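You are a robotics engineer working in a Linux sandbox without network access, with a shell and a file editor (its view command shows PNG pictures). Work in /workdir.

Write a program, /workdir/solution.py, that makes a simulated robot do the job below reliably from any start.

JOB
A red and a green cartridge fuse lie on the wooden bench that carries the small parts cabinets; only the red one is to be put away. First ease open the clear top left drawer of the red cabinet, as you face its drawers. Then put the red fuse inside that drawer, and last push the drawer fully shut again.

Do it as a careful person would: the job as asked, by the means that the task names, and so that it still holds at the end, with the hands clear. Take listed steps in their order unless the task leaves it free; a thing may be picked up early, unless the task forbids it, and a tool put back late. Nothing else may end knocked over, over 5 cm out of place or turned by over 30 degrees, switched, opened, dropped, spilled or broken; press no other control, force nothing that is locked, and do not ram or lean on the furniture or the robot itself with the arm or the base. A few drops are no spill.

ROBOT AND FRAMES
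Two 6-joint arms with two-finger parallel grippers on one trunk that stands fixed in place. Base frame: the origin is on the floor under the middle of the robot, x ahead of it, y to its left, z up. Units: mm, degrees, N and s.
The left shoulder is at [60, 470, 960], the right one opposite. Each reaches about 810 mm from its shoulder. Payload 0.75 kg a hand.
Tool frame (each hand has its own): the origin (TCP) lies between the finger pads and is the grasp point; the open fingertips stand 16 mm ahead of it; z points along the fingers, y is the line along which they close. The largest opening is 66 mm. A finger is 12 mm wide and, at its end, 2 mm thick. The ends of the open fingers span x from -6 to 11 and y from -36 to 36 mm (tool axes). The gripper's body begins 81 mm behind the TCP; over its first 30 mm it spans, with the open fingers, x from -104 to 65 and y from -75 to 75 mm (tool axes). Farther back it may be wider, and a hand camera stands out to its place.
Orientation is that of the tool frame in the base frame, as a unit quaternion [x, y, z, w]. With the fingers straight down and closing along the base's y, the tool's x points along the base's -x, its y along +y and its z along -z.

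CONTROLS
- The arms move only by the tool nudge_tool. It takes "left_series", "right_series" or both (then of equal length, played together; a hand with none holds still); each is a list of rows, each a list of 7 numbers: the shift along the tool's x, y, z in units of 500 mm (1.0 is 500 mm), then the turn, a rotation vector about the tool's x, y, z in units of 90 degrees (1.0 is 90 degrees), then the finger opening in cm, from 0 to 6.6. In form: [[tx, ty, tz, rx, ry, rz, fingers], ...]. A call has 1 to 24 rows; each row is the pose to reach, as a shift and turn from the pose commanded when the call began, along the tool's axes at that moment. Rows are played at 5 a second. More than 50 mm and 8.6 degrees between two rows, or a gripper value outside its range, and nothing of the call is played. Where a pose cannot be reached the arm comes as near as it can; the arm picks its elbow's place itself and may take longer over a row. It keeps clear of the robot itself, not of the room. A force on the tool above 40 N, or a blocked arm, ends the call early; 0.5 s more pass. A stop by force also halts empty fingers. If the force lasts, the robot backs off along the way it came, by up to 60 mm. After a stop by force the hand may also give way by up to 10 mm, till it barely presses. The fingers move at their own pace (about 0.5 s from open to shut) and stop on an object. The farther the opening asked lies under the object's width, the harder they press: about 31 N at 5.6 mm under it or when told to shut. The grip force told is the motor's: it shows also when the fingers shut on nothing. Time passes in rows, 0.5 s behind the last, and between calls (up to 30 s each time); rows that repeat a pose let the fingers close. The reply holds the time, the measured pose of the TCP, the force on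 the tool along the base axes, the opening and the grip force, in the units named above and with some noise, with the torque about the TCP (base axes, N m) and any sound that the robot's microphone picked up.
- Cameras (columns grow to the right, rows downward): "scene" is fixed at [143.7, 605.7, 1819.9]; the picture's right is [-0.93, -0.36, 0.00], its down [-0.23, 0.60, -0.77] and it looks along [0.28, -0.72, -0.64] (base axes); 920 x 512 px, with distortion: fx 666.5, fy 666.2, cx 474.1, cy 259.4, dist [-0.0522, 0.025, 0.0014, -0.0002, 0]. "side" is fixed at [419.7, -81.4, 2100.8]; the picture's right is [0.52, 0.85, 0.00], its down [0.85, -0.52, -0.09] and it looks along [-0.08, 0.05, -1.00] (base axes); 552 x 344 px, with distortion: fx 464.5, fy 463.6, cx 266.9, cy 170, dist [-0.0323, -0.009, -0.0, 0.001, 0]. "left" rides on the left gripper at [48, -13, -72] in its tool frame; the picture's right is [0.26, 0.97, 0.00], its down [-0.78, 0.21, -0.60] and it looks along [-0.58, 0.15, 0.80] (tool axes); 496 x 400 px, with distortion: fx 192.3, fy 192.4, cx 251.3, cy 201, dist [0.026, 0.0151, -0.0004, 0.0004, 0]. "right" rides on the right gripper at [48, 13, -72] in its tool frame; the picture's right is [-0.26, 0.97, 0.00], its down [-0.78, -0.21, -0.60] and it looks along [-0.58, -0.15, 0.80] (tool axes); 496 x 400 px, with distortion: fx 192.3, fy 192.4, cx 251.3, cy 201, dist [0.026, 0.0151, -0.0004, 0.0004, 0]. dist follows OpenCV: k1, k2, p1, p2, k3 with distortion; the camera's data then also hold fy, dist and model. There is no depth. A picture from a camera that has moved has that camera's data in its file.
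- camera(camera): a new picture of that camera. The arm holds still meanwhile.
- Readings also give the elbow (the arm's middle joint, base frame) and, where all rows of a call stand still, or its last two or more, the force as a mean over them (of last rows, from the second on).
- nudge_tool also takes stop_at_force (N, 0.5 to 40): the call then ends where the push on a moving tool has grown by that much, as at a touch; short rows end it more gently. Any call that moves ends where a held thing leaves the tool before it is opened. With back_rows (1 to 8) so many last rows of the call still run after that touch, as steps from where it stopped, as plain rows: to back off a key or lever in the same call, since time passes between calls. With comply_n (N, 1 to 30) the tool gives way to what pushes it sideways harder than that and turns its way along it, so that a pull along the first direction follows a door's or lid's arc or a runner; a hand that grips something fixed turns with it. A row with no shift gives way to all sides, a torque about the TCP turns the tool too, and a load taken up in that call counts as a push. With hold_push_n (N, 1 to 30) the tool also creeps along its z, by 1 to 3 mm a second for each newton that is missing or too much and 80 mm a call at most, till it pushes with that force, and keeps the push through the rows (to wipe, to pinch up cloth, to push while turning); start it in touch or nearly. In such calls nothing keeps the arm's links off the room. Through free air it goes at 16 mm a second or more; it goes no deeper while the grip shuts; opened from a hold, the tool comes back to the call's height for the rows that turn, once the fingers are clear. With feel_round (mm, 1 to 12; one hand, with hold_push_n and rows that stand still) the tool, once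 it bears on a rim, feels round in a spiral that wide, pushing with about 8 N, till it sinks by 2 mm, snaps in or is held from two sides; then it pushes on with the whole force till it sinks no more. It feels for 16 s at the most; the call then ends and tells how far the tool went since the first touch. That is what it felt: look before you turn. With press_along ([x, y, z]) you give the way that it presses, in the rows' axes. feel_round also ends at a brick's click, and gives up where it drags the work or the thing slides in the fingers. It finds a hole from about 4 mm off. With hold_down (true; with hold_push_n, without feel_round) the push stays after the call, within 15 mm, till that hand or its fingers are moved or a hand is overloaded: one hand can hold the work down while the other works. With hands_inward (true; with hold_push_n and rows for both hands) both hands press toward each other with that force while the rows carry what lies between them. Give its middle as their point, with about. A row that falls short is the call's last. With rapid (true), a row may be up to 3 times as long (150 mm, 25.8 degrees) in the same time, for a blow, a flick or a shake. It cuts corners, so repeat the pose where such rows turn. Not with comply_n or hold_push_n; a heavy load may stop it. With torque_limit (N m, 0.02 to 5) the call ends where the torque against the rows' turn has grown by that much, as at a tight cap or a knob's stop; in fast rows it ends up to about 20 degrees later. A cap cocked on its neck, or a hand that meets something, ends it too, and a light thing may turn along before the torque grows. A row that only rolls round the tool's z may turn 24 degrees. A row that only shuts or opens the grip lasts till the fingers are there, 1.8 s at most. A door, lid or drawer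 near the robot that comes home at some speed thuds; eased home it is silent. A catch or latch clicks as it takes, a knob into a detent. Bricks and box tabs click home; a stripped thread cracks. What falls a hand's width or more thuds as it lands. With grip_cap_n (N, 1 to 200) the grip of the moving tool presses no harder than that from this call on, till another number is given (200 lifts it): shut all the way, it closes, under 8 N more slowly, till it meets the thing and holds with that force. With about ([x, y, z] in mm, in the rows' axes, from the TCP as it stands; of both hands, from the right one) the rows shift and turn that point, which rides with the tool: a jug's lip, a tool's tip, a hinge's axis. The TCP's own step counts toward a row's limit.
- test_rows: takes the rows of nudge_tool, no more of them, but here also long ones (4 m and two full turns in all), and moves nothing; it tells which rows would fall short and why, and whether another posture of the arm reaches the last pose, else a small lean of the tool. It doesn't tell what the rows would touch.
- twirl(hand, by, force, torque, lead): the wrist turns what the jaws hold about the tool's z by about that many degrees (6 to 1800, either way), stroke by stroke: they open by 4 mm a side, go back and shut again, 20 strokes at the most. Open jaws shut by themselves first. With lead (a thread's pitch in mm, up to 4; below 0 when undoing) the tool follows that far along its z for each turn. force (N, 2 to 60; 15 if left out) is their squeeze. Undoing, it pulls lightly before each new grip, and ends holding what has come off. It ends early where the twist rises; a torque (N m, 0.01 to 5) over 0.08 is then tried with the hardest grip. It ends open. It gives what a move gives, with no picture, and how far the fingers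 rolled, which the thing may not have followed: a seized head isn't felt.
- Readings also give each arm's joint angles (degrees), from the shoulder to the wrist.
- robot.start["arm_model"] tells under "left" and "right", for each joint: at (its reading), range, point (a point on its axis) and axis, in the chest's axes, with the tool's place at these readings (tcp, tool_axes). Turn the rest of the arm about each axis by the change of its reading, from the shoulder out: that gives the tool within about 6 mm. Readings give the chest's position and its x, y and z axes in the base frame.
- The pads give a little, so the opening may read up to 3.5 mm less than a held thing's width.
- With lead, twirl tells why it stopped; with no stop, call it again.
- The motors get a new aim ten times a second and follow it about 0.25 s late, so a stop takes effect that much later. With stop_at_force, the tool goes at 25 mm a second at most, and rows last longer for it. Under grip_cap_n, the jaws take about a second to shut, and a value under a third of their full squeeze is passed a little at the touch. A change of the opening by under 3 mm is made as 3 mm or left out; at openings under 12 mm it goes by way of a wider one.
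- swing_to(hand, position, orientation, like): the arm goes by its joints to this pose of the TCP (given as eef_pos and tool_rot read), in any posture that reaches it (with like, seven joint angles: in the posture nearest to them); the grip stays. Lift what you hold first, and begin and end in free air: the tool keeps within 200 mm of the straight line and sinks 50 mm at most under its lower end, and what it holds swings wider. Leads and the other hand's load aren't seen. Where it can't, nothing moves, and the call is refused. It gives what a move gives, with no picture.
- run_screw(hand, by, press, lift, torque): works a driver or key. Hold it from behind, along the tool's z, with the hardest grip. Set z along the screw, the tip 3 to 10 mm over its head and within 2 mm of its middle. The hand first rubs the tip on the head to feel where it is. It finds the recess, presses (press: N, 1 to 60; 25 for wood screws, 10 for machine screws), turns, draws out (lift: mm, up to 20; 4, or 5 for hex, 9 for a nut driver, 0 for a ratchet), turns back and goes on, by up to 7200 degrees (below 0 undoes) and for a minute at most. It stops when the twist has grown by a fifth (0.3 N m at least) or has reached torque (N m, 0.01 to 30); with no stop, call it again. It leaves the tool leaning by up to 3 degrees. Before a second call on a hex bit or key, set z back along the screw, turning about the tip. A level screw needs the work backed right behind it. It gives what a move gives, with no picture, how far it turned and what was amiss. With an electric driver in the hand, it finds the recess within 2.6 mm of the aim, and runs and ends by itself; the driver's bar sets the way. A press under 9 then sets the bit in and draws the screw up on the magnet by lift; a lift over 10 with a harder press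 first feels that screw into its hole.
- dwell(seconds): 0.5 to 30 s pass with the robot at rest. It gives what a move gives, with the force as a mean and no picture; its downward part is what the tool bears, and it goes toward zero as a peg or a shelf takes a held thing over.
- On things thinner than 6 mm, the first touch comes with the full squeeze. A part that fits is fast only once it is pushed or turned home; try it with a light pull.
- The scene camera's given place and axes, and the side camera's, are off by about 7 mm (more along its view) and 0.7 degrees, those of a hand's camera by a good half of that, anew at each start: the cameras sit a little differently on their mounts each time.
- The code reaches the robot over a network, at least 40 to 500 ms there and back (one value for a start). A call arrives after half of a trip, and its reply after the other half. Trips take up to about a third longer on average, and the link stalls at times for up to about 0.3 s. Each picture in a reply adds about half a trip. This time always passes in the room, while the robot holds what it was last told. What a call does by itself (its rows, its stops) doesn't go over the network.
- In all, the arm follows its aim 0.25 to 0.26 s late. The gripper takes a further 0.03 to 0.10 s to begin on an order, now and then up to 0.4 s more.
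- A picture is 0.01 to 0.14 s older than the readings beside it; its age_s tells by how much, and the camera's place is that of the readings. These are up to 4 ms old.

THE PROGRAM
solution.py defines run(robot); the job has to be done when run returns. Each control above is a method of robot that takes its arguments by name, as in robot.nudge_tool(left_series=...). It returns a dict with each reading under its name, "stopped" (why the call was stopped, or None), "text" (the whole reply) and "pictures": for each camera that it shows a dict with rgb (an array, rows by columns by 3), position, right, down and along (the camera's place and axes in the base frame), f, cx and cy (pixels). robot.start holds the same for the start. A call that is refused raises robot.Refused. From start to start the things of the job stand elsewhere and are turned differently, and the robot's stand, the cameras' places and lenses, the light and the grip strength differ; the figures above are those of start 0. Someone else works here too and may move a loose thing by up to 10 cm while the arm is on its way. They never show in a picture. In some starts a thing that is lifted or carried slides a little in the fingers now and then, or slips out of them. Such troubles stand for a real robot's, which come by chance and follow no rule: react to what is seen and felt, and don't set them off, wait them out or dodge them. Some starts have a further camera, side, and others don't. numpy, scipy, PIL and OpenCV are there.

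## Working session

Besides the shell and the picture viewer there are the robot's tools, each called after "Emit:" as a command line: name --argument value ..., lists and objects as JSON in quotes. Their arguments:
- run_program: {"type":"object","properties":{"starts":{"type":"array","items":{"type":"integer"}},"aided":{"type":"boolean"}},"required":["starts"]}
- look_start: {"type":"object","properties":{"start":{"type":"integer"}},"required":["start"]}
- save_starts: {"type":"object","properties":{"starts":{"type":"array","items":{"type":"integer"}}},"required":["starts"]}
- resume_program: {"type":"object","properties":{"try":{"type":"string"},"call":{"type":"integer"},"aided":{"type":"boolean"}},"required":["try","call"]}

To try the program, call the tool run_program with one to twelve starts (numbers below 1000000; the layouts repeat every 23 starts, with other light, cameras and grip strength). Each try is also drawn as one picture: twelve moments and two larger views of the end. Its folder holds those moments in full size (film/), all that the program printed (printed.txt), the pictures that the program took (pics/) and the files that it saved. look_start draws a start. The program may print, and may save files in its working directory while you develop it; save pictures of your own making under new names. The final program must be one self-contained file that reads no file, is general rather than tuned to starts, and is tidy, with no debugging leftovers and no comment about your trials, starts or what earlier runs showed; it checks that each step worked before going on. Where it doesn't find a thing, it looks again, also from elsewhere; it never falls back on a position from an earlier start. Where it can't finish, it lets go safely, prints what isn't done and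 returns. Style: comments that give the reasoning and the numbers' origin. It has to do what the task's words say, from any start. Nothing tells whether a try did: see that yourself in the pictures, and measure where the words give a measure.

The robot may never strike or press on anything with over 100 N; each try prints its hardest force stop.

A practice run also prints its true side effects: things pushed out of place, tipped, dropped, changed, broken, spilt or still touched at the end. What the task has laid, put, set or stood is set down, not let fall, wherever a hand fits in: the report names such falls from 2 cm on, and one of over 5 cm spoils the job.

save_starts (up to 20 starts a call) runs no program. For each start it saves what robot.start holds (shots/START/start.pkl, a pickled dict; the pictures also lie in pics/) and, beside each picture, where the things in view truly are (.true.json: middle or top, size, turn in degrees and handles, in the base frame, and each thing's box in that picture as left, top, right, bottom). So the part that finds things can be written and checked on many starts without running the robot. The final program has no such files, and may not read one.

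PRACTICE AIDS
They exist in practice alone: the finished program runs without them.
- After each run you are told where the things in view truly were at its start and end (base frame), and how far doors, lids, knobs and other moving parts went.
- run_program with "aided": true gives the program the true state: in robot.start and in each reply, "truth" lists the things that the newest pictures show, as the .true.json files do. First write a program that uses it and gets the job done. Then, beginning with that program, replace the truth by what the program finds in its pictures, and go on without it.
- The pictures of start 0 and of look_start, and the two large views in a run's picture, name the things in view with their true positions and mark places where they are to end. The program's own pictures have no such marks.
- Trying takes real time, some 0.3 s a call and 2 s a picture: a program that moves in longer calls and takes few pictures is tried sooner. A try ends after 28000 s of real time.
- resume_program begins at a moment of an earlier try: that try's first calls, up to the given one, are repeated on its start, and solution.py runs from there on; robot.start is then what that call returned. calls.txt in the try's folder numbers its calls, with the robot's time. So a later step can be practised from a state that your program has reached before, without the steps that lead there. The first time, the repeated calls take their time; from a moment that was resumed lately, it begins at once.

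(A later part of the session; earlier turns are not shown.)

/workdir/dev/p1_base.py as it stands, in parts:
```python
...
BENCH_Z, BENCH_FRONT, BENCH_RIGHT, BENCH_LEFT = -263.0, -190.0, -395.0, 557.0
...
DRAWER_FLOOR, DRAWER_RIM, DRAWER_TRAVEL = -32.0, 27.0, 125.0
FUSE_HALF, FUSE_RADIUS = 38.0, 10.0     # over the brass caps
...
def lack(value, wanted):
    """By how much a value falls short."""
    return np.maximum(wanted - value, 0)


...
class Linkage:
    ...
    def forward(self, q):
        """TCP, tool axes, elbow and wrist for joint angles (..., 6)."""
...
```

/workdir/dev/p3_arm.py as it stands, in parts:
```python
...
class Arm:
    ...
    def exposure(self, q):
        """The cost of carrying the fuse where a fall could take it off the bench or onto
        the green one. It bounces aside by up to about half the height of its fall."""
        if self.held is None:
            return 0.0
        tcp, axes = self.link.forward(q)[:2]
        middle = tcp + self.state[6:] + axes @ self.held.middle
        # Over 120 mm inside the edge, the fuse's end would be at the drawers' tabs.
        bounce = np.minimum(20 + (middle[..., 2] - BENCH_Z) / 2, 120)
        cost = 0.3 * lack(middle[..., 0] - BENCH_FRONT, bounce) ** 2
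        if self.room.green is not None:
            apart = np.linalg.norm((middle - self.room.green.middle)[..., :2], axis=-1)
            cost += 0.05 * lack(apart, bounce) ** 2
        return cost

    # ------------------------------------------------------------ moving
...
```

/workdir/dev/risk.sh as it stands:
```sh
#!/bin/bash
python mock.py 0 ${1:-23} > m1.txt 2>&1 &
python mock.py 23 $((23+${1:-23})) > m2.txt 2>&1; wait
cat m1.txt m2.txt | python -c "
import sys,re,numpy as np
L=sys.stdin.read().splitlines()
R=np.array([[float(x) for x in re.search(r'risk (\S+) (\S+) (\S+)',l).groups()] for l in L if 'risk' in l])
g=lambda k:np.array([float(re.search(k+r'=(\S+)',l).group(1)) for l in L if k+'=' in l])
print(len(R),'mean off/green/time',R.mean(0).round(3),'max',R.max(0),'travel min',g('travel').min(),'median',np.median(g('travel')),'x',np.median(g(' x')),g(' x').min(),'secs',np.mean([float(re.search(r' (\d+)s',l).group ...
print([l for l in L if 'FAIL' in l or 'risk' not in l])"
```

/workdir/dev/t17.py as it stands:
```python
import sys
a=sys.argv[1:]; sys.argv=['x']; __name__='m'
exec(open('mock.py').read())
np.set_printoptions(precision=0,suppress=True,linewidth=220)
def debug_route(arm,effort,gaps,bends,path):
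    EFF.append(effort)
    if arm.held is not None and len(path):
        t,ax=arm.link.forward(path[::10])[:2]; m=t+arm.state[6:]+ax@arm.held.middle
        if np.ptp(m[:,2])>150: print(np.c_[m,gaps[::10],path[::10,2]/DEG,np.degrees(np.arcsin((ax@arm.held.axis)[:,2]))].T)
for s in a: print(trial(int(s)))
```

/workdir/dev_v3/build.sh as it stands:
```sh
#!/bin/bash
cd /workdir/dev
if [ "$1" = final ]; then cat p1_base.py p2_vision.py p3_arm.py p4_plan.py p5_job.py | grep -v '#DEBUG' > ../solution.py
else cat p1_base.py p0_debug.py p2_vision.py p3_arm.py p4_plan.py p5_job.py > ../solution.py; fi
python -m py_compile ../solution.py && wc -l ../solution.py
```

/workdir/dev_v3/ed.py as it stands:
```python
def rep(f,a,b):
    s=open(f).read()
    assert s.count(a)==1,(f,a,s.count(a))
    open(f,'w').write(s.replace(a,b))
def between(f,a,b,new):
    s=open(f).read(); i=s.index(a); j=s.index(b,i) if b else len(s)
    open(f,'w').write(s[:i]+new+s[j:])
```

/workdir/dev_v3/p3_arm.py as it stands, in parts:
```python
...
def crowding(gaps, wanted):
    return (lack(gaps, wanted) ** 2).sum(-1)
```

```bash
cd /workdir/dev && cat p5_job.py
```

```text
# ---------------------------------------------------------------- the job

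TAB_OPENING = 30.0      # the tips clear the tab by 13 mm and stay within the drawer's front
TAB_PLAY = 2.5          # between the fingertips and the drawer's front, when pinching
LOOK_OPENING = 20.0     # nearly shut fingers hide the least of the picture
PULL = DRAWER_TRAVEL - 4        # the fuse needs all the room, but the stop is not to be hit


def survey_stance(x, y, z, lean=20):
    """The hand leans forward so that its camera sees the bench and the drawers above it."""
    return np.array([x, y, z, np.pi, -lean * DEG, 0])


def cheapest(plans):
    """The index of the best of some plans, each of which is (stances, cost) or None."""
    return np.argmin([plan[1] if plan else np.inf for plan in plans])


class Job:
    def __init__(self, robot):
        self.robot, self.room = robot, Room()
        self.arms = [Arm(robot, name, self.room) for name in ("right", "left")]
        self.fixed = [name for name in ("side", "scene") if name in robot.start["pictures"]]
        if NO_SIDE: self.fixed = ["scene"]  #DEBUG
        self.awake = []         # the arms that have found their true pose
        self.placer = None      # the arm that works at the drawer
        self.roll = None        # of its hand at the drawer's tab
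        self.fuse = None        # the red fuse on the bench, as last seen
        self.grasp = None       # the stance in which it was last picked up
        self.laid = False       # whether it was let go inside the drawer
        self.blocked = False    # whether the hand failed to get down into the drawer
        self.left_to_do = ["open the drawer", "put the red fuse into it", "shut it"]

    def do(self):
        self.find_bench()
        self.choose_placer()
        for task in (self.open_drawer, self.stow_fuse, self.shut_drawer):
            say("==", task.__name__)  #DEBUG
            task()
            self.left_to_do.pop(0)

    def clear_away(self):
        """Lay down what a hand still holds, and bring the arms back to where they began."""
        for arm in self.awake:
            try:
                if arm.held is not None:
                    self.put_on_bench(arm)
                arm.go_home()
            except (Trouble, self.robot.Refused) as why:
                print("The %s arm is not parked: %s." % (arm.name, why))

    # ------------------------------------------------------------ finding things

    def find_bench(self):
        """Find the red cabinet, roughly in all pictures and then on its grid of drawers."""
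        views = [View(self.robot.start["pictures"][name]) for name in self.fixed]
        for aside in (200, 380):
            for arm in self.arms:
                # This pose reaches less far ahead than the hand does at the start.
                arm.opening = LOOK_OPENING
                arm.follow(survey_stance(280, arm.side * aside, 1230), 28)
                view = arm.picture()
                arm.learn_mount(view)
                found = find_cabinet(views + [view])
                say("cabinet", found, "lens", arm.lens - arm.given_lens)  #DEBUG
                if found is not None:
                    arm.set_bench(*found)
                    arm.locate(view)
                    if arm.located:
                        self.awake.append(arm)
                        self.other(arm).set_bench(*self.bench())
                        self.note_fuses(view)
                        return
                    arm.set_bench(np.zeros(3), 0)       # back to the base frame
                arm.move(arm.home)
        raise Trouble("the red cabinet was not found")

    def bench(self):
        """The bench frame's origin and yaw in the base frame, by the arm that knows best."""
        arm = min(self.awake, key=lambda arm: arm.cov[0, 0])
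        yaw = -arm.state[0]
        say("origin", arm.link.shoulder - turn(2, yaw) @ arm.state[6:], round(yaw / DEG, 1))  #DEBUG
        return arm.link.shoulder - turn(2, yaw) @ arm.state[6:], yaw

    def other(self, arm):
        return self.arms[arm is self.arms[0]]

    def use(self, arm):
        """Clear the other arm away; an arm's first task is to find its own true pose."""
        self.other(arm).go_home()
        if arm not in self.awake:
            arm.set_bench(*self.bench())
            self.awake.append(arm)
            arm.opening = LOOK_OPENING
            arm.go(survey_stance(-260, arm.state[7] - arm.side * 270, 105))
            arm.learn_mount(arm.picture())
            self.note_green(arm.fix())

    def note_green(self, view):
        self.room.green = find_on_bench(view, "green") or self.room.green

    def note_fuses(self, view):
        self.note_green(view)
        self.fuse = find_on_bench(view, "red")
        say("  fuse", self.fuse and (self.fuse.middle, round(self.fuse.yaw / DEG), round(self.fuse.match, 2)), "green", self.room.green and self.room.green.middle)  #DEBUG

    def bench_views(self):
        """Pictures of the bench, from the fixed cameras and then from the hands."""
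        origin, yaw = self.bench()
        for name in self.fixed:
            view = View(self.robot.camera(camera=name)["pictures"][name])
            view.place = (view.place - origin) @ turn(2, yaw)
            view.axes = turn(2, -yaw) @ view.axes
            yield view
        for arm in (self.placer, self.other(self.placer)):
            self.use(arm)
            for inward in (450, 300, 150, 0):
                y = arm.state[7] - arm.side * inward
                if BENCH_RIGHT < y < BENCH_LEFT:
                    arm.opening = LOOK_OPENING
                    # With this lean the fingers don't hide the cabinets' foot.
                    arm.go(survey_stance(-260, y, -50, lean=38))
                    yield arm.look()

    def seek_fuse(self):
        """Look on till the red fuse is seen where it can be grasped; returns how, or None."""
        choice = self.fuse and self.choose_grasp()
        if not choice:
            for view in self.bench_views():
                self.note_fuses(view)
                choice = self.fuse and self.choose_grasp()
                if choice:
                    break
        return choice

    def choose_placer(self):
        """The arm that fits into the open drawer best also opens and shuts it."""
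        self.room.travel = PULL
        plans = [plan_drawer(arm, USUAL_HOLD) for arm in self.arms]
        self.room.travel = 0.0
        if not any(plans):
            raise Trouble("neither arm reaches into the drawer")
        self.placer = self.arms[cheapest(plans)]

    # ------------------------------------------------------------ the drawer

    def tab_line(self, *outs):
        """Level stances whose fingertips stand so far before the shut drawer's front."""
        touching = DRAWER_FRONT - TIP[2]
        return np.array([[touching - out, 0, 0, 0, 90 * DEG, self.roll] for out in outs])

    def choose_roll(self):
        """One finger goes over the tab and one under it. The camera is on the left, where
        it sees most of the red cabinet, unless a joint is then within 4 degrees of its limit."""
        self.roll = -90 * DEG
        if self.placer.joints(self.tab_line(0, 90, 180))[1].max() > 4:
            self.roll = 90 * DEG

    def tips_out(self):
        return DRAWER_FRONT - TIP[2] - self.placer.pose()[0][0]

    def slide_to(self, out, pace):
        """Move along the drawer's runners; returns how far out the tips have got."""
        now = self.tips_out()
        outs = np.linspace(now, out, 2 + int(abs(out - now) / 20))[1:]
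        self.placer.follow(self.tab_line(*outs), pace, touch=True)
        return self.tips_out()

    def come_to_tab(self):
        """Bring the open fingers squarely in front of the tab."""
        arm = self.placer
        self.use(arm)
        arm.opening = TAB_OPENING
        for _ in range(4):
            self.choose_roll()
            # At the near stance the tips are 14 mm short of the tab.
            far, near = self.tab_line(self.room.travel + 60, self.room.travel + 28)
            arm.go(far)
            arm.fix()
            within_limits = arm.joints(self.tab_line(0))[1][0] < 7.5    # 8 is at a limit
            if within_limits and arm.settle(near, 2.5):
                arm.look()
                if arm.settle(near, 2.0):
                    return
        raise Trouble("the hand can't be brought to the drawer's tab")

    def open_drawer(self):
        """Pinch the tab and pull, at 35 mm a second and over the last 12 mm at 15."""
        arm = self.placer
        for _ in range(4):
            self.come_to_tab()
            self.slide_to(TAB_PLAY, 7)
            # The tab reads 2.6 mm between the fingers, and nothing reads 0.
            start, travel, pinched = self.tips_out(), 0.0, 1.2 < arm.grip(0) < 6
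            if pinched:
                self.slide_to(start + PULL - 12, 7)
                travel = self.slide_to(start + PULL, 3) - start
                pinched = arm.width > 1.2
            say("  travel", start, travel, arm.width)  #DEBUG
            self.room.travel = np.clip(travel, 0, DRAWER_TRAVEL)
            arm.grip(TAB_OPENING)
            self.slide_to(travel + 45, 12)
            if pinched and travel > PULL - 6:
                return
            if travel > 0:
                self.shut_drawer()      # the tab got away; only a shut drawer's place is sure
        raise Trouble("the drawer could not be pulled open")

    def shut_drawer(self):
        """Push the front with both fingertips, at last in small steps, till it stalls."""
        arm = self.placer
        for _ in range(3):
            self.come_to_tab()
            arm.clicked = False
            self.slide_to(min(20, self.tips_out()), 7)
            arm.look()
            stalled = arm.feel(self.tab_line(3.5)[0], [1, 0, 0], 20, 1.2)
            arm.look()
            # The catch clicks as it takes; without that, the camera tells the gap to 2 or 3 mm.
            self.room.travel = 0.0 if arm.clicked else max(self.tips_out(), 0)
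            say("  gap", self.tips_out(), stalled, arm.clicked)  #DEBUG
            self.slide_to(self.room.travel + 50, 10)
            if stalled and self.room.travel < 5:
                return
        raise Trouble("the drawer stops %.0f mm short of shut" % self.room.travel)

    # ------------------------------------------------------------ the fuse

    def stow_fuse(self):
        """Bring the fuse into the drawer, by way of a better spot on the bench if need be."""
        self.fuse = None
        debug_test(self)  #DEBUG
        for _ in range(12):
            choice = self.seek_fuse()
            if not choice and self.laid:
                print("The fuse was let go in the drawer, but could not be seen there.")
                return
            if not choice:
                raise Trouble("the red fuse was not seen where a hand can take it")
            arm, grasp, for_drawer = choice
            say("= pick", arm.name, for_drawer, grasp[:3], grasp[3:] / DEG)  #DEBUG
            self.use(arm)
            if not self.pick(arm, grasp, for_drawer):
                continue
            self.blocked = False
            if for_drawer and self.put_in_drawer(arm):
                return
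            if arm.held is not None:
                self.put_on_bench(arm)
                if self.blocked:    # the drawer may have been pushed in unnoticed
                    self.shut_drawer()
                    self.open_drawer()
        raise Trouble("the red fuse could not be brought into the drawer")

    def choose_grasp(self):
        """The arm and grasp for the fuse as it lies, and whether that suits the drawer."""
        plan = plan_grasp(self.placer, self.fuse, True)
        if plan:
            return self.placer, plan[0], True
        plans = [plan_grasp(arm, self.fuse, False) for arm in self.arms]
        best = cheapest(plans)
        return plans[best] and (self.arms[best], plans[best][0], False)

    def pick(self, arm, grasp, for_drawer):
        """Take the fuse off the bench; False where it has to be sought or planned for anew."""
        arm.opening = PICK_OPENING
        arm.go(plan_lookout(arm, grasp))
        # Someone may move the fuse, so it is looked at until the hand is right over it.
        for look in range(5):
            self.note_fuses(arm.look())
            if self.fuse or look > 0:       # the first look may miss what a nearer one sees
                plan = self.fuse and plan_grasp(arm, self.fuse, for_drawer)
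                if not plan:
                    return False
                grasp = plan[0]
                say("  grasp", grasp[:3], grasp[3:] / DEG, round(plan[1]))  #DEBUG
                if arm.miss(back_off(grasp, HOVER)) < 12:
                    break
            arm.go(back_off(grasp, HOVER))
        else:
            return False
        fuse, self.fuse, self.grasp, self.laid = self.fuse, None, grasp, False
        if fuse.upright:
            arm.follow([back_off(grasp, 20), grasp], 6)
        else:
            self.land(arm, grasp)
        # The body reads 16 mm between the fingers, and the caps 19.
        if 12 < arm.grip(0) < 26:
            tcp, axes = arm.pose()
            flat = axes * [1, 0, 1]     # the fingers centre and align the fuse
            arm.held = Fuse((fuse.middle - tcp) @ flat, fuse.axis @ flat)
        else:
            arm.grip(PICK_OPENING)
        say("  gripped", arm.width, arm.pose()[0] - grasp[:3])  #DEBUG
        return self.rise(arm, grasp)

    def land(self, arm, stance):
        """Come down from the hover until the fingertips, or the fuse, touch the bench."""
        arm.follow(back_off(stance, 26), 8)
        arm.follow([back_off(stance, 12), back_off(stance, 3)], 6, touch=True)
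        arm.feel(stance, [0, 0, -1], 18, 2.0)

    def rise(self, arm, stance):
        """Leave the bench and look for the fuse; returns whether it is in the hand."""
        away = np.zeros(3)
        if arm.held is not None:    # a fuse from close to a cabinet must pass its tabs
            tcp, axes = arm.pose()
            foremost = tcp[0] + (arm.held.balls()[:, :3] @ axes[0]).max() + FUSE_RADIUS
            away[0] = -max(foremost + TAB_DEPTH + 8, 0)
        arm.follow([shifted(back_off(stance, distance), share * away)
                    for distance, share in ((8, 0), (24, 1), (56, 1))], 12)
        view = arm.look()
        if not self.check_hold(arm, view):
            self.note_fuses(view)
        return arm.held is not None

    def check_hold(self, arm, view):
        """Whether the fuse is still in the hand; notes how it sits there now."""
        if arm.held is not None:
            seen = find_held(view, arm.held, arm.lens, arm.lens_axes)
            say("  hold", arm.width, seen and (seen.middle, seen.axis * 57), LAST[-1:])  #DEBUG
            arm.held = seen or arm.held
        return arm.held is not None

    def put_on_bench(self, arm):
        """Lay the held fuse down where the placer can grasp it for the drawer."""
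        stance = plan_spot(arm, self.grasp, self.placer)
        say("= relay to", stance[:3], stance[3:] / DEG)  #DEBUG
        arm.go(plan_lookout(arm, stance))
        view = arm.look()
        self.note_green(view)
        if self.check_hold(arm, view):
            # The look may have shown the green fuse, or that the red one has slid.
            stance = plan_spot(arm, self.grasp, self.placer)
            arm.go(back_off(stance, HOVER))
        if arm.held is not None:
            self.land(arm, stance)
            arm.grip(PICK_OPENING)
            self.rise(arm, stance)

    def put_in_drawer(self, arm):
        """Lay the held fuse into the drawer; returns whether it is seen lying there."""
        plan = plan_drawer(arm, arm.held)
        if plan is None:
            return False
        arm.go(plan[0][-1])
        for _ in range(3):
            if arm.held is None or not self.check_hold(arm, arm.fix()):
                break
            plan = plan_drawer(arm, arm.held)
            if plan is None:
                return False
            self.lower(arm, plan[0])
        return arm.held is None and self.look_into_drawer(arm, plan[0][-1])

    def lower(self, arm, way):
        """Go down a way into the drawer, let go if its end is reached, and come up again."""
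        arm.follow(way[-1], 12)
        # With the fuse at the rim there is still room to correct; below it there is none.
        arm.follow(way[-2:1:-1], 8, touch=True)
        planned = arm.held
        held = self.check_hold(arm, arm.look())
        # The plan aims at gaps of 7 mm, so it holds while the fuse has slid by less than 6.
        if held and np.linalg.norm(arm.held.middle - planned.middle) < 6:
            arm.follow(way[2:0:-1], 5, touch=True)
            arm.sink(way[0])
            say("  down", arm.pose()[0] - way[0][:3])  #DEBUG
            if arm.held is not None and arm.miss(way[0]) < 10:
                arm.grip(DROP_OPENING)
                self.laid = True
            self.blocked = not self.laid
        for _ in range(10):     # a stop must not leave the hand between the walls
            if arm.follow(way[way[:, 2] > min(arm.pose()[0][2], way[-2, 2])], 7, touch=True):
                return
        raise Trouble("the hand is caught in the drawer")

    def look_into_drawer(self, arm, above):
        """Whether the fuse lies in the drawer; the fingers hide a part from each place."""
        arm.grip(WIDE_OPEN)
        floor = (-self.room.travel, 0), (-35, 35), DRAWER_FLOOR
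        for back, outward, up in ((0, 0, 0), (20, 30, 25), (35, 0, 10), (45, -25, 15)):
            if back:
                arm.go(shifted(above, [-back, outward * arm.side, up]))
            lying = find_resting(arm.look(), "red", *floor)
            say("  in drawer", lying and (lying.middle, round(lying.yaw / DEG)), LAST[-1:])  #DEBUG
            if lying:
                return True
        return False


def run(robot):
    VERBOSE[0] = "file"  #DEBUG
    job = Job(robot)
    try:
        job.do()
    except (Trouble, robot.Refused) as why:
        print("Stopped: %s. Not done: %s." % (why, ", ".join(job.left_to_do)))
    job.clear_away()
    pickle.dump(LOG, open("log.pkl", "wb"))  #DEBUG
```

```bash
cd /workdir/dev && cp -r /workdir/dev /workdir/dev_v4 2>/dev/null; python - <<'E'
from ed import rep
rep('p3_arm.py','''        """The cost of carrying the fuse where a fall could take it off the bench or onto
        the green one. It bounces aside by up to about half the height of its fall."""
        if self.held is None:
            return 0.0
        tcp, axes = self.link.forward(q)[:2]
        middle = tcp + self.state[6:] + axes @ self.held.middle
        # Over 120 mm inside the edge, the fuse's end would be at the drawers' tabs.
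        bounce = np.minimum(20 + (middle[..., 2] - BENCH_Z) / 2, 120)
        cost = 0.3 * lack(middle[..., 0] - BENCH_FRONT, bounce) ** 2
''','''        """The cost of carrying the fuse where a fall could take it off the bench or onto
        the green one. It bounces aside by up to about half the height of its fall."""
        if self.held is None:
            return 0.0
        tcp, axes = self.link.forward(q)[:2]
        middle = tcp + self.state[6:] + axes @ self.held.middle
        x, y, z = np.moveaxis(middle, -1, 0)
        # Over 120 mm inside the front edge, the fuse's end would be at the drawers' tabs.
        bounce = np.minimum(20 + (z - BENCH_Z) / 2, 120)
        inside = np.stack([x - BENCH_FRONT, y - BENCH_RIGHT, BENCH_LEFT - y], -1)
        cost = 0.3 * crowding(inside, bounce[..., None])
        # Nor is it to pass over the cabinets, or higher than the open drawer needs.
        cost += 0.3 * (lack(-x, FUSE_HALF) ** 2 + lack(-z, -DRAWER_RIM - 2 * FUSE_HALF) ** 2)
''')
E
./build.sh && time ./risk.sh && python t17.py 7 14 15 2 9
```

```text
1670 ../solution.py
46 mean off/green/time [ 0.197  0.044 17.241] max [ 0.42  0.61 28.8 ] travel min 14.0 median 17.0 x -141.5 -171.0 secs 3.0217391304347827
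[]
[[-152.5 -117.4 -103.4  -97.7  -88.3  -75.4  -67.1  -66.4  -70.   -73.   -72.2  -68.1  -65.9]
 [ 114.3   34.3  -40.6  -97.2 -134.1 -154.3 -158.9 -147.  -120.6  -86.1  -50.3  -18.     8.2]
 [-200.6 -204.3 -200.5 -182.8 -146.6  -92.5  -32.1   20.7   59.    81.4   88.    82.    70.3]
 [  37.8   29.    39.8   45.9   51.9   44.8   37.    38.4   40.7   46.1   45.4   41.1   21.6]
 [  49.3   67.1   81.2   88.9   90.    86.    79.2   71.6   63.9   56.    47.1   36.7   25.3]
 [   0.1   -2.6  -10.2  -21.5  -35.6  -51.8  -69.7  -89.5  -66.8  -41.   -15.2    6.5   19.6]]
7 O[540  -5] red[-146  133] 64 green[-38 283] risk 0.33 0.00 20.1 r r(44) D14(16) travel=22 arms=436 local=14 x=-151 lower=1 eff 3 rows 360 2s 
[[-124.1  -95.9  -89.6  -87.2  -81.4  -75.1  -70.6  -67.2  -63.5  -56.4  -45.4  -41.6  -62.9]
 [ -23.3   76.4  149.3  183.4  188.4  183.7  186.1  198.6  210.5  204.9  167.    91.6   -6.1]
 [-200.3 -195.2 -187.3 -168.6 -134.7  -87.8  -34.9   15.3   55.7   83.9   98.6   92.6   61.3]
 [  34.4   35.2   35.    43.3   39.9   43.7   36.4   38.4   39.1   47.9   63.    56.4   16. ]
 [  79.7   92.7  100.9  102.    96.9   89.3   82.9   79.3   77.2   73.    63.2   46.6   25.5]
 [   0.    -3.1   -9.7  -17.6  -27.8  -43.8  -69.1  -70.7  -31.2    2.    18.2   19.2   13.8]]
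14 O[540  45] red[-59 -57] -73 green[-100  113] risk 0.32 1.46 26.2 l r(41)>l(77) D5(22) travel=16 arms=403 local=14 x=-150 lower=4 eff 3 rows 514 4s 
[[-149.5 -140.6 -131.1 -115.3  -94.1  -75.5  -64.8  -61.4  -61.5  -61.5  -59.9  -59.3  -64.2]
 [  10.1  -51.6 -104.7 -140.8 -157.2 -154.4 -133.9  -98.5  -55.8  -18.3    3.9    8.7    3. ]
 [-199.9 -211.9 -205.5 -173.1 -116.1  -44.9   22.    68.5   88.3   87.1   77.2   67.7   60.4]
 [  39.    33.8   32.1   40.5   36.8   38.2   38.    41.8   41.9   41.2   37.2   21.6   14.9]
 [  84.5   88.5   90.5   89.1   84.5   77.9   70.8   64.3   58.3   52.    44.6   35.6   25.4]
 [  -0.   -11.9  -26.1  -40.8  -56.2  -72.1  -78.7  -61.3  -38.1  -14.7    4.5   15.1   14.1]]
15 O[540 -55] red[-144   27] 72 green[-103  235] risk 0.17 0.00 19.8 r r(83) D4(23) travel=15 arms=503 local=14 x=-148 lower=3 eff 3 rows 454 2s 
[[-109.4 -116.5 -121.6 -121.9 -116.9 -108.3  -98.2  -88.8  -81.8  -76.8  -71.8  -66.4  -64.4]
 [ -11.2  -17.3  -30.8  -57.   -92.8 -129.1 -156.2 -168.2 -163.2 -140.7 -101.9  -50.5    5.4]
 [-199.9 -191.6 -184.9 -178.6 -166.7 -142.7 -103.9  -52.9    2.4   50.2   78.5   80.4   60.1]
 [  47.4   39.4   35.7   35.5   37.4   40.6   42.3   31.9   24.6   40.6   55.5   35.6   15.5]
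 [  77.7   82.3   87.4   92.9   97.8  100.5   99.4   93.8   83.9   70.7   55.8   40.3   24.6]
 [  -0.    -5.    -9.   -10.7   -9.    -5.4   -3.6   -6.1  -11.7  -16.6  -18.   -16.   -12.4]]
2 O[540 -55] red[-92  -7] -166 green[-100   92] risk 0.12 0.01 10.9 r r(77) D4(23) travel=16 arms=519 local=14 x=-120 lower=4 eff 3 rows 343 2s 
[[-141.9 -133.7 -126.1 -118.7 -112.9 -108.  -100.5  -88.9  -76.6  -66.3  -58.1  -55.3  -65.6]
 [   6.   -17.6  -43.8  -77.1 -116.5 -155.1 -185.5 -205.  -210.9 -196.6 -153.8  -81.2    7.5]
 [-200.1 -204.9 -207.2 -206.6 -197.4 -172.  -126.8  -64.     6.6   67.7  101.6  100.    70.2]
 [  52.9   44.4   40.3   41.    51.6   32.5   42.2   40.1   27.6   43.4   68.    57.9   18.6]
 [  35.    38.1   42.7   49.2   56.7   63.3   66.9   66.2   61.2   53.3   43.9   34.4   25.1]
 [  -0.     6.1    9.     8.8    6.6    3.5    0.4   -1.3    0.2    5.4   12.9   20.    24.6]]
9 O[540  -5] red[-125   -1] -22 green[-104  151] risk 0.14 0.00 12.7 r r(39) D14(18) travel=19 arms=430 local=14 x=-139 lower=1 eff 3 rows 289 2s 
real	1m16.382s
user	2m22.671s
sys	0m3.226s
```

Emit:
run_program --starts '[1012,1013,1014,1015,1016,1017,1018,1019,1020,1021,1022,1023]'

```text
start 1012: the program ran to its end; ended at 159 s after 67 calls; force stops 0; side effects: none; picture: runs/025_start1012/film.png
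truly, at the start (base frame, mm): top left connector cabinet drawer middle [613.0, -55.0, 1108.0], slid to 0.0 (shut 0.0, open 125.0); cartridge fuse middle [420.0, -23.0, 870.0], turned -157.0 degrees; top left terminal cabinet drawer middle [613.0, 395.0, 1108.0], slid to 0.0 (shut 0.0, open 125.0); wire nut middle [601.0, -363.0, 1103.0], turned 2.0 degrees; wire nut middle [603.0, -328.0, 1103.0], turned 3.0 degrees; top right connector cabinet drawer middle [613.0, -346.0, 1108.0], slid to 0.0 (shut 0.0, open 125.0); wire nut middle [597.0, -363.0, 1030.0], turned -4.0 degrees; second left terminal cabinet drawer middle [613.0, 395.0, 1035.0], slid to 0.0 (shut 0.0, open 125.0); second right connector cabinet drawer middle [613.0, -346.0, 1035.0], slid to 0.0 (shut 0.0, open 125.0); top second terminal cabinet drawer middle [613.0, 298.0, 1108.0], slid to 0.0 (shut 0.0, open 125.0); wire nut middle [610.0, -329.0, 1030.0], turned -5.0 degrees; third left terminal cabinet drawer middle [613.0, 395.0, 962.0], slid to 0.0 (shut 0.0, open 125.0); second second terminal cabinet drawer middle [613.0, 298.0, 1035.0], slid to 0.0 (shut 0.0, open 125.0); top third connector cabinet drawer middle [613.0, -249.0, 1108.0], slid to 0.0 (shut 0.0, open 125.0); third right connector cabinet drawer middle [613.0, -346.0, 962.0], slid to 0.0 (shut 0.0, open 125.0); second third connector cabinet drawer middle [613.0, -249.0, 1035.0], slid to 0.0 (shut 0.0, open 125.0)
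truly, at the end (base frame, mm): top left connector cabinet drawer middle [613.0, -55.0, 1108.0], slid to -0.0 (shut 0.0, open 125.0); cartridge fuse middle [606.0, -51.0, 1101.0], turned -176.0 degrees; top left terminal cabinet drawer middle [613.0, 395.0, 1108.0], slid to 0.0 (shut 0.0, open 125.0); top right connector cabinet drawer middle [613.0, -346.0, 1108.0], slid to 0.0 (shut 0.0, open 125.0); second left terminal cabinet drawer middle [613.0, 395.0, 1035.0], slid to 0.0 (shut 0.0, open 125.0); second right connector cabinet drawer middle [613.0, -346.0, 1035.0], slid to 0.0 (shut 0.0, open 125.0); top second terminal cabinet drawer middle [613.0, 298.0, 1108.0], slid to 0.0 (shut 0.0, open 125.0); third left terminal cabinet drawer middle [613.0, 395.0, 962.0], slid to 0.0 (shut 0.0, open 125.0); second second terminal cabinet drawer middle [613.0, 298.0, 1035.0], slid to 0.0 (shut 0.0, open 125.0); top third connector cabinet drawer middle [613.0, -249.0, 1108.0], slid to 0.0 (shut 0.0, open 125.0); third right connector cabinet drawer middle [613.0, -346.0, 962.0], slid to 0.0 (shut 0.0, open 125.0); second third connector cabinet drawer middle [613.0, -249.0, 1035.0], slid to 0.0 (shut 0.0, open 125.0); third second terminal cabinet drawer middle [613.0, 298.0, 962.0], slid to 0.0 (shut 0.0, open 125.0); top third terminal cabinet drawer middle [613.0, 201.0, 1108.0], slid to 0.0 (shut 0.0, open 125.0); bottom left terminal cabinet drawer middle [613.0, 395.0, 889.0], slid to 0.0 (shut 0.0, open 125.0); second third terminal cabinet drawer middle [613.0, 201.0, 1035.0], slid to 0.0 (shut 0.0, open 125.0)
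truly, parts that move: top left connector cabinet drawer slides from 0 (shut) to 125 (open) mm: 0 at the start, 0 to 123.4 on the way, -0 at the end; top left terminal cabinet drawer slides from 0 (shut) to 125 (open) mm: 0 at the start, 0 to 0 on the way, 0 at the end; top right connector cabinet drawer slides from 0 (shut) to 125 (open) mm: 0 at the start, 0 to 0 on the way, 0 at the end; second left terminal cabinet drawer slides from 0 (shut) to 125 (open) mm: 0 at the start, 0 to 0 on the way, 0 at the end; second right connector cabinet drawer slides from 0 (shut) to 125 (open) mm: 0 at the start, 0 to 0 on the way, 0 at the end; top second terminal cabinet drawer slides from 0 (shut) to 125 (open) mm: 0 at the start, 0 to 0 on the way, 0 at the end; third left terminal cabinet drawer slides from 0 (shut) to 125 (open) mm: 0 at the start, 0 to 0 on the way, 0 at the end; second second terminal cabinet drawer slides from 0 (shut) to 125 (open) mm: 0 at the start, 0 to 0 on the way, 0 at the end
  SOUND heard: click [-18.  -1.  -0.]

start 1013: the program ran to its end; ended at 260 s after 102 calls; force stops 0; side effects: none; picture: runs/025_start1013/film.png
truly, at the start (base frame, mm): top left connector cabinet drawer middle [613.0, -55.0, 1108.0], slid to 0.0 (shut 0.0, open 125.0); cartridge fuse middle [436.0, 164.0, 870.0], turned 145.0 degrees; wire nut middle [601.0, -363.0, 1103.0], turned 2.0 degrees; top left terminal cabinet drawer middle [613.0, 395.0, 1108.0], slid to 0.0 (shut 0.0, open 125.0); top right connector cabinet drawer middle [613.0, -346.0, 1108.0], slid to 0.0 (shut 0.0, open 125.0); wire nut middle [597.0, -363.0, 1030.0], turned -4.0 degrees; second left terminal cabinet drawer middle [613.0, 395.0, 1035.0], slid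 to 0.0 (shut 0.0, open 125.0); second right connector cabinet drawer middle [613.0, -346.0, 1035.0], slid to 0.0 (shut 0.0, open 125.0); top second terminal cabinet drawer middle [613.0, 298.0, 1108.0], slid to 0.0 (shut 0.0, open 125.0); third left terminal cabinet drawer middle [613.0, 395.0, 962.0], slid to 0.0 (shut 0.0, open 125.0); second second terminal cabinet drawer middle [613.0, 298.0, 1035.0], slid to 0.0 (shut 0.0, open 125.0); cartridge fuse middle [440.0, 263.0, 870.0], turned -180.0 degrees; top third connector cabinet drawer middle [613.0, -249.0, 1108.0], slid to 0.0 (shut 0.0, open 125.0); third right connector cabinet drawer middle [613.0, -346.0, 962.0], slid to 0.0 (shut 0.0, open 125.0); second third connector cabinet drawer middle [613.0, -249.0, 1035.0], slid to 0.0 (shut 0.0, open 125.0); wire nut middle [600.0, -232.0, 1030.0], turned 2.0 degrees
truly, at the end (base frame, mm): top left connector cabinet drawer middle [613.0, -55.0, 1108.0], slid to -0.0 (shut 0.0, open 125.0); cartridge fuse middle [607.0, -51.0, 1101.0], turned -2.0 degrees; top left terminal cabinet drawer middle [613.0, 395.0, 1108.0], slid to 0.0 (shut 0.0, open 125.0); top right connector cabinet drawer middle [613.0, -346.0, 1108.0], slid to 0.0 (shut 0.0, open 125.0); second left terminal cabinet drawer middle [613.0, 395.0, 1035.0], slid to 0.0 (shut 0.0, open 125.0); second right connector cabinet drawer middle [613.0, -346.0, 1035.0], slid to 0.0 (shut 0.0, open 125.0); top second terminal cabinet drawer middle [613.0, 298.0, 1108.0], slid to 0.0 (shut 0.0, open 125.0); third left terminal cabinet drawer middle [613.0, 395.0, 962.0], slid to 0.0 (shut 0.0, open 125.0); second second terminal cabinet drawer middle [613.0, 298.0, 1035.0], slid to 0.0 (shut 0.0, open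 125.0); cartridge fuse middle [440.0, 263.0, 870.0], turned -180.0 degrees; top third connector cabinet drawer middle [613.0, -249.0, 1108.0], slid to 0.0 (shut 0.0, open 125.0); third right connector cabinet drawer middle [613.0, -346.0, 962.0], slid to 0.0 (shut 0.0, open 125.0); second third connector cabinet drawer middle [613.0, -249.0, 1035.0], slid to 0.0 (shut 0.0, open 125.0); third second terminal cabinet drawer middle [613.0, 298.0, 962.0], slid to 0.0 (shut 0.0, open 125.0); top third terminal cabinet drawer middle [613.0, 201.0, 1108.0], slid to 0.0 (shut 0.0, open 125.0); bottom left terminal cabinet drawer middle [613.0, 395.0, 889.0], slid to 0.0 (shut 0.0, open 125.0)
truly, parts that move: top left connector cabinet drawer slides from 0 (shut) to 125 (open) mm: 0 at the start, 0 to 124 on the way, -0 at the end; top left terminal cabinet drawer slides from 0 (shut) to 125 (open) mm: 0 at the start, 0 to 0 on the way, 0 at the end; top right connector cabinet drawer slides from 0 (shut) to 125 (open) mm: 0 at the start, 0 to 0 on the way, 0 at the end; second left terminal cabinet drawer slides from 0 (shut) to 125 (open) mm: 0 at the start, 0 to 0 on the way, 0 at the end; second right connector cabinet drawer slides from 0 (shut) to 125 (open) mm: 0 at the start, 0 to 0 on the way, 0 at the end; top second terminal cabinet drawer slides from 0 (shut) to 125 (open) mm: 0 at the start, 0 to 0 on the way, 0 at the end; third left terminal cabinet drawer slides from 0 (shut) to 125 (open) mm: 0 at the start, 0 to 0 on the way, 0 at the end; second second terminal cabinet drawer slides from 0 (shut) to 125 (open) mm: 0 at the start, 0 to 0 on the way, 0 at the end
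  SOUND heard: click [-20.   0.  -0.]

start 1014: the program ran to its end; ended at 162 s after 65 calls; force stops 0; side effects: none; picture: runs/025_start1014/film.png
truly, at the start (base frame, mm): top left connector cabinet drawer middle [613.0, -55.0, 1108.0], slid to 0.0 (shut 0.0, open 125.0); cartridge fuse middle [448.0, -62.0, 870.0], turned -166.0 degrees; top left terminal cabinet drawer middle [613.0, 395.0, 1108.0], slid to 0.0 (shut 0.0, open 125.0); wire nut middle [601.0, -363.0, 1103.0], turned 2.0 degrees; wire nut middle [603.0, -328.0, 1103.0], turned 3.0 degrees; top right connector cabinet drawer middle [613.0, -346.0, 1108.0], slid to 0.0 (shut 0.0, open 125.0); second left terminal cabinet drawer middle [613.0, 395.0, 1035.0], slid to 0.0 (shut 0.0, open 125.0); wire nut middle [597.0, -363.0, 1030.0], turned -4.0 degrees; wire nut middle [595.0, 316.0, 1030.0], turned 5.0 degrees; top second terminal cabinet drawer middle [613.0, 298.0, 1108.0], slid to 0.0 (shut 0.0, open 125.0); second right connector cabinet drawer middle [613.0, -346.0, 1035.0], slid to 0.0 (shut 0.0, open 125.0); wire nut middle [610.0, -329.0, 1030.0], turned -5.0 degrees; second second terminal cabinet drawer middle [613.0, 298.0, 1035.0], slid to 0.0 (shut 0.0, open 125.0); third left terminal cabinet drawer middle [613.0, 395.0, 962.0], slid to 0.0 (shut 0.0, open 125.0); top third connector cabinet drawer middle [613.0, -249.0, 1108.0], slid to 0.0 (shut 0.0, open 125.0); third right connector cabinet drawer middle [613.0, -346.0, 962.0], slid to 0.0 (shut 0.0, open 125.0)
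truly, at the end (base frame, mm): top left connector cabinet drawer middle [613.0, -55.0, 1108.0], slid to -0.0 (shut 0.0, open 125.0); cartridge fuse middle [597.0, -46.0, 1101.0], turned 177.0 degrees; top left terminal cabinet drawer middle [613.0, 395.0, 1108.0], slid to 0.0 (shut 0.0, open 125.0); top right connector cabinet drawer middle [613.0, -346.0, 1108.0], slid to 0.0 (shut 0.0, open 125.0); second left terminal cabinet drawer middle [613.0, 395.0, 1035.0], slid to 0.0 (shut 0.0, open 125.0); wire nut middle [595.0, 316.0, 1030.0], turned 5.0 degrees; top second terminal cabinet drawer middle [613.0, 298.0, 1108.0], slid to 0.0 (shut 0.0, open 125.0); second right connector cabinet drawer middle [613.0, -346.0, 1035.0], slid to 0.0 (shut 0.0, open 125.0); second second terminal cabinet drawer middle [613.0, 298.0, 1035.0], slid to 0.0 (shut 0.0, open 125.0); third left terminal cabinet drawer middle [613.0, 395.0, 962.0], slid to 0.0 (shut 0.0, open 125.0); top third connector cabinet drawer middle [613.0, -249.0, 1108.0], slid to 0.0 (shut 0.0, open 125.0); third right connector cabinet drawer middle [613.0, -346.0, 962.0], slid to 0.0 (shut 0.0, open 125.0); third second terminal cabinet drawer middle [613.0, 298.0, 962.0], slid to 0.0 (shut 0.0, open 125.0); second third connector cabinet drawer middle [613.0, -249.0, 1035.0], slid to 0.0 (shut 0.0, open 125.0); top third terminal cabinet drawer middle [613.0, 201.0, 1108.0], slid to 0.0 (shut 0.0, open 125.0); bottom left terminal cabinet drawer middle [613.0, 395.0, 889.0], slid to 0.0 (shut 0.0, open 125.0)
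truly, parts that move: top left connector cabinet drawer slides from 0 (shut) to 125 (open) mm: 0 at the start, 0 to 122.3 on the way, -0 at the end; top left terminal cabinet drawer slides from 0 (shut) to 125 (open) mm: 0 at the start, 0 to 0 on the way, 0 at the end; top right connector cabinet drawer slides from 0 (shut) to 125 (open) mm: 0 at the start, 0 to 0 on the way, 0 at the end; second left terminal cabinet drawer slides from 0 (shut) to 125 (open) mm: 0 at the start, 0 to 0 on the way, 0 at the end; top second terminal cabinet drawer slides from 0 (shut) to 125 (open) mm: 0 at the start, 0 to 0 on the way, 0 at the end; second right connector cabinet drawer slides from 0 (shut) to 125 (open) mm: 0 at the start, 0 to 0 on the way, 0 at the end; second second terminal cabinet drawer slides from 0 (shut) to 125 (open) mm: 0 at the start, 0 to 0 on the way, 0 at the end; third left terminal cabinet drawer slides from 0 (shut) to 125 (open) mm: 0 at the start, 0 to 0 on the way, 0 at the end
  SOUND heard: click [-20.  -1.  -1.]

start 1015: the program ran to its end; ended at 305 s after 127 calls; force stops 0; side effects: none; picture: runs/025_start1015/film.png
truly, at the start (base frame, mm): top left connector cabinet drawer middle [563.0, -5.0, 1108.0], slid to 0.0 (shut 0.0, open 125.0); cartridge fuse middle [349.0, 173.0, 870.0], turned 104.0 degrees; top left terminal cabinet drawer middle [563.0, 445.0, 1108.0], slid to 0.0 (shut 0.0, open 125.0); second left terminal cabinet drawer middle [563.0, 445.0, 1035.0], slid to 0.0 (shut 0.0, open 125.0); top second terminal cabinet drawer middle [563.0, 348.0, 1108.0], slid to 0.0 (shut 0.0, open 125.0); wire nut middle [545.0, 366.0, 1030.0], turned 5.0 degrees; second second terminal cabinet drawer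 middle [563.0, 348.0, 1035.0], slid to 0.0 (shut 0.0, open 125.0); cartridge fuse middle [390.0, 374.0, 870.0], turned -180.0 degrees; top right connector cabinet drawer middle [563.0, -296.0, 1108.0], slid to 0.0 (shut 0.0, open 125.0); third left terminal cabinet drawer middle [563.0, 445.0, 962.0], slid to 0.0 (shut 0.0, open 125.0); wire nut middle [564.0, 268.0, 1103.0], turned -1.0 degrees; second right connector cabinet drawer middle [563.0, -296.0, 1035.0], slid to 0.0 (shut 0.0, open 125.0); top third terminal cabinet drawer middle [563.0, 251.0, 1108.0], slid to 0.0 (shut 0.0, open 125.0); third second terminal cabinet drawer middle [563.0, 348.0, 962.0], slid to 0.0 (shut 0.0, open 125.0); wire nut middle [557.0, 234.0, 1103.0], turned -3.0 degrees; second third terminal cabinet drawer middle [563.0, 251.0, 1035.0], slid to 0.0 (shut 0.0, open 125.0)
truly, at the end (base frame, mm): top left connector cabinet drawer middle [563.0, -5.0, 1108.0], slid to -0.0 (shut 0.0, open 125.0); cartridge fuse middle [560.0, 6.0, 1101.0], turned 7.0 degrees; top left terminal cabinet drawer middle [563.0, 445.0, 1108.0], slid to 0.0 (shut 0.0, open 125.0); second left terminal cabinet drawer middle [563.0, 445.0, 1035.0], slid to 0.0 (shut 0.0, open 125.0); top second terminal cabinet drawer middle [563.0, 348.0, 1108.0], slid to 0.0 (shut 0.0, open 125.0); second second terminal cabinet drawer middle [563.0, 348.0, 1035.0], slid to 0.0 (shut 0.0, open 125.0); cartridge fuse middle [390.0, 374.0, 870.0], turned -180.0 degrees; top right connector cabinet drawer middle [563.0, -296.0, 1108.0], slid to 0.0 (shut 0.0, open 125.0); third left terminal cabinet drawer middle [563.0, 445.0, 962.0], slid to 0.0 (shut 0.0, open 125.0); wire nut middle [564.0, 268.0, 1103.0], turned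 -1.0 degrees; second right connector cabinet drawer middle [563.0, -296.0, 1035.0], slid to 0.0 (shut 0.0, open 125.0); top third terminal cabinet drawer middle [563.0, 251.0, 1108.0], slid to 0.0 (shut 0.0, open 125.0); third second terminal cabinet drawer middle [563.0, 348.0, 962.0], slid to 0.0 (shut 0.0, open 125.0); wire nut middle [557.0, 234.0, 1103.0], turned -3.0 degrees; second third terminal cabinet drawer middle [563.0, 251.0, 1035.0], slid to 0.0 (shut 0.0, open 125.0); wire nut middle [551.0, 234.0, 1030.0], turned -1.0 degrees
truly, parts that move: top left connector cabinet drawer slides from 0 (shut) to 125 (open) mm: 0 at the start, 0 to 121.5 on the way, -0 at the end; top left terminal cabinet drawer slides from 0 (shut) to 125 (open) mm: 0 at the start, 0 to 0 on the way, 0 at the end; second left terminal cabinet drawer slides from 0 (shut) to 125 (open) mm: 0 at the start, 0 to 0 on the way, 0 at the end; top second terminal cabinet drawer slides from 0 (shut) to 125 (open) mm: 0 at the start, 0 to 0 on the way, 0 at the end; second second terminal cabinet drawer slides from 0 (shut) to 125 (open) mm: 0 at the start, 0 to 0 on the way, 0 at the end; top right connector cabinet drawer slides from 0 (shut) to 125 (open) mm: 0 at the start, 0 to 0 on the way, 0 at the end; third left terminal cabinet drawer slides from 0 (shut) to 125 (open) mm: 0 at the start, 0 to 0 on the way, 0 at the end; second right connector cabinet drawer slides from 0 (shut) to 125 (open) mm: 0 at the start, 0 to 0 on the way, 0 at the end
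  SOUND heard: click [-21.  -0.  -0.]

start 1016: the program ran to its end; ended at 150 s after 64 calls; force stops 0; side effects: none; picture: runs/025_start1016/film.png
truly, at the start (base frame, mm): top left connector cabinet drawer middle [563.0, -5.0, 1108.0], slid to 0.0 (shut 0.0, open 125.0); cartridge fuse middle [340.0, -60.0, 870.0], turned 26.0 degrees; top left terminal cabinet drawer middle [563.0, 445.0, 1108.0], slid to 0.0 (shut 0.0, open 125.0); second left terminal cabinet drawer middle [563.0, 445.0, 1035.0], slid to 0.0 (shut 0.0, open 125.0); top second terminal cabinet drawer middle [563.0, 348.0, 1108.0], slid to 0.0 (shut 0.0, open 125.0); wire nut middle [545.0, 366.0, 1030.0], turned 5.0 degrees; second second terminal cabinet drawer middle [563.0, 348.0, 1035.0], slid to 0.0 (shut 0.0, open 125.0); top right connector cabinet drawer middle [563.0, -296.0, 1108.0], slid to 0.0 (shut 0.0, open 125.0); third left terminal cabinet drawer middle [563.0, 445.0, 962.0], slid to 0.0 (shut 0.0, open 125.0); second right connector cabinet drawer middle [563.0, -296.0, 1035.0], slid to 0.0 (shut 0.0, open 125.0); top third terminal cabinet drawer middle [563.0, 251.0, 1108.0], slid to 0.0 (shut 0.0, open 125.0); third second terminal cabinet drawer middle [563.0, 348.0, 962.0], slid to 0.0 (shut 0.0, open 125.0); second third terminal cabinet drawer middle [563.0, 251.0, 1035.0], slid to 0.0 (shut 0.0, open 125.0); wire nut middle [551.0, 234.0, 1030.0], turned -1.0 degrees; third right connector cabinet drawer middle [563.0, -296.0, 962.0], slid to 0.0 (shut 0.0, open 125.0); bottom left terminal cabinet drawer middle [563.0, 445.0, 889.0], slid to 0.0 (shut 0.0, open 125.0)
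truly, at the end (base frame, mm): top left connector cabinet drawer middle [563.0, -5.0, 1108.0], slid to -0.0 (shut 0.0, open 125.0); cartridge fuse middle [560.0, 3.0, 1101.0], turned 8.0 degrees; top left terminal cabinet drawer middle [563.0, 445.0, 1108.0], slid to 0.0 (shut 0.0, open 125.0); second left terminal cabinet drawer middle [563.0, 445.0, 1035.0], slid to 0.0 (shut 0.0, open 125.0); top second terminal cabinet drawer middle [563.0, 348.0, 1108.0], slid to 0.0 (shut 0.0, open 125.0); wire nut middle [545.0, 366.0, 1030.0], turned 5.0 degrees; second second terminal cabinet drawer middle [563.0, 348.0, 1035.0], slid to 0.0 (shut 0.0, open 125.0); top right connector cabinet drawer middle [563.0, -296.0, 1108.0], slid to 0.0 (shut 0.0, open 125.0); third left terminal cabinet drawer middle [563.0, 445.0, 962.0], slid to 0.0 (shut 0.0, open 125.0); second right connector cabinet drawer middle [563.0, -296.0, 1035.0], slid to 0.0 (shut 0.0, open 125.0); top third terminal cabinet drawer middle [563.0, 251.0, 1108.0], slid to 0.0 (shut 0.0, open 125.0); third second terminal cabinet drawer middle [563.0, 348.0, 962.0], slid to 0.0 (shut 0.0, open 125.0); second third terminal cabinet drawer middle [563.0, 251.0, 1035.0], slid to 0.0 (shut 0.0, open 125.0); wire nut middle [551.0, 234.0, 1030.0], turned -1.0 degrees; third right connector cabinet drawer middle [563.0, -296.0, 962.0], slid to 0.0 (shut 0.0, open 125.0); bottom left terminal cabinet drawer middle [563.0, 445.0, 889.0], slid to 0.0 (shut 0.0, open 125.0)
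truly, parts that move: top left connector cabinet drawer slides from 0 (shut) to 125 (open) mm: 0 at the start, 0 to 122.3 on the way, -0 at the end; top left terminal cabinet drawer slides from 0 (shut) to 125 (open) mm: 0 at the start, 0 to 0 on the way, 0 at the end; second left terminal cabinet drawer slides from 0 (shut) to 125 (open) mm: 0 at the start, 0 to 0 on the way, 0 at the end; top second terminal cabinet drawer slides from 0 (shut) to 125 (open) mm: 0 at the start, 0 to 0 on the way, 0 at the end; second second terminal cabinet drawer slides from 0 (shut) to 125 (open) mm: 0 at the start, 0 to 0 on the way, 0 at the end; top right connector cabinet drawer slides from 0 (shut) to 125 (open) mm: 0 at the start, 0 to 0 on the way, 0 at the end; third left terminal cabinet drawer slides from 0 (shut) to 125 (open) mm: 0 at the start, 0 to 0 on the way, 0 at the end; second right connector cabinet drawer slides from 0 (shut) to 125 (open) mm: 0 at the start, 0 to 0 on the way, 0 at the end
  SOUND heard: click [-21.   0.  -0.]

start 1017: the program ran to its end; ended at 202 s after 73 calls; force stops 0; side effects: none; picture: runs/025_start1017/film.png
truly, at the start (base frame, mm): top left connector cabinet drawer middle [613.0, -255.0, 1108.0], slid to 0.0 (shut 0.0, open 125.0); cartridge fuse middle [462.0, 77.0, 870.0], turned 77.0 degrees; top left connector cabinet drawer inside top [614.0, -255.0, 1091.0], turned -90.0 degrees; wire nut middle [603.0, -528.0, 1103.0], turned 3.0 degrees; top third connector cabinet drawer middle [613.0, -449.0, 1108.0], slid to 0.0 (shut 0.0, open 125.0); wire nut middle [601.0, -563.0, 1103.0], turned 2.0 degrees; top right connector cabinet drawer middle [613.0, -546.0, 1108.0], slid to 0.0 (shut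 0.0, open 125.0); wire nut middle [600.0, -432.0, 1030.0], turned 2.0 degrees; wire nut middle [605.0, -465.0, 1030.0], turned 6.0 degrees; wire nut middle [597.0, -563.0, 1030.0], turned -4.0 degrees; second third connector cabinet drawer middle [613.0, -449.0, 1035.0], slid to 0.0 (shut 0.0, open 125.0); top second connector cabinet drawer middle [613.0, -352.0, 1108.0], slid to 0.0 (shut 0.0, open 125.0); wire nut middle [610.0, -529.0, 1030.0], turned -5.0 degrees; wire nut middle [597.0, -369.0, 1030.0], turned -4.0 degrees; second right connector cabinet drawer middle [613.0, -546.0, 1035.0], slid to 0.0 (shut 0.0, open 125.0); second second connector cabinet drawer middle [613.0, -352.0, 1035.0], slid to 0.0 (shut 0.0, open 125.0)
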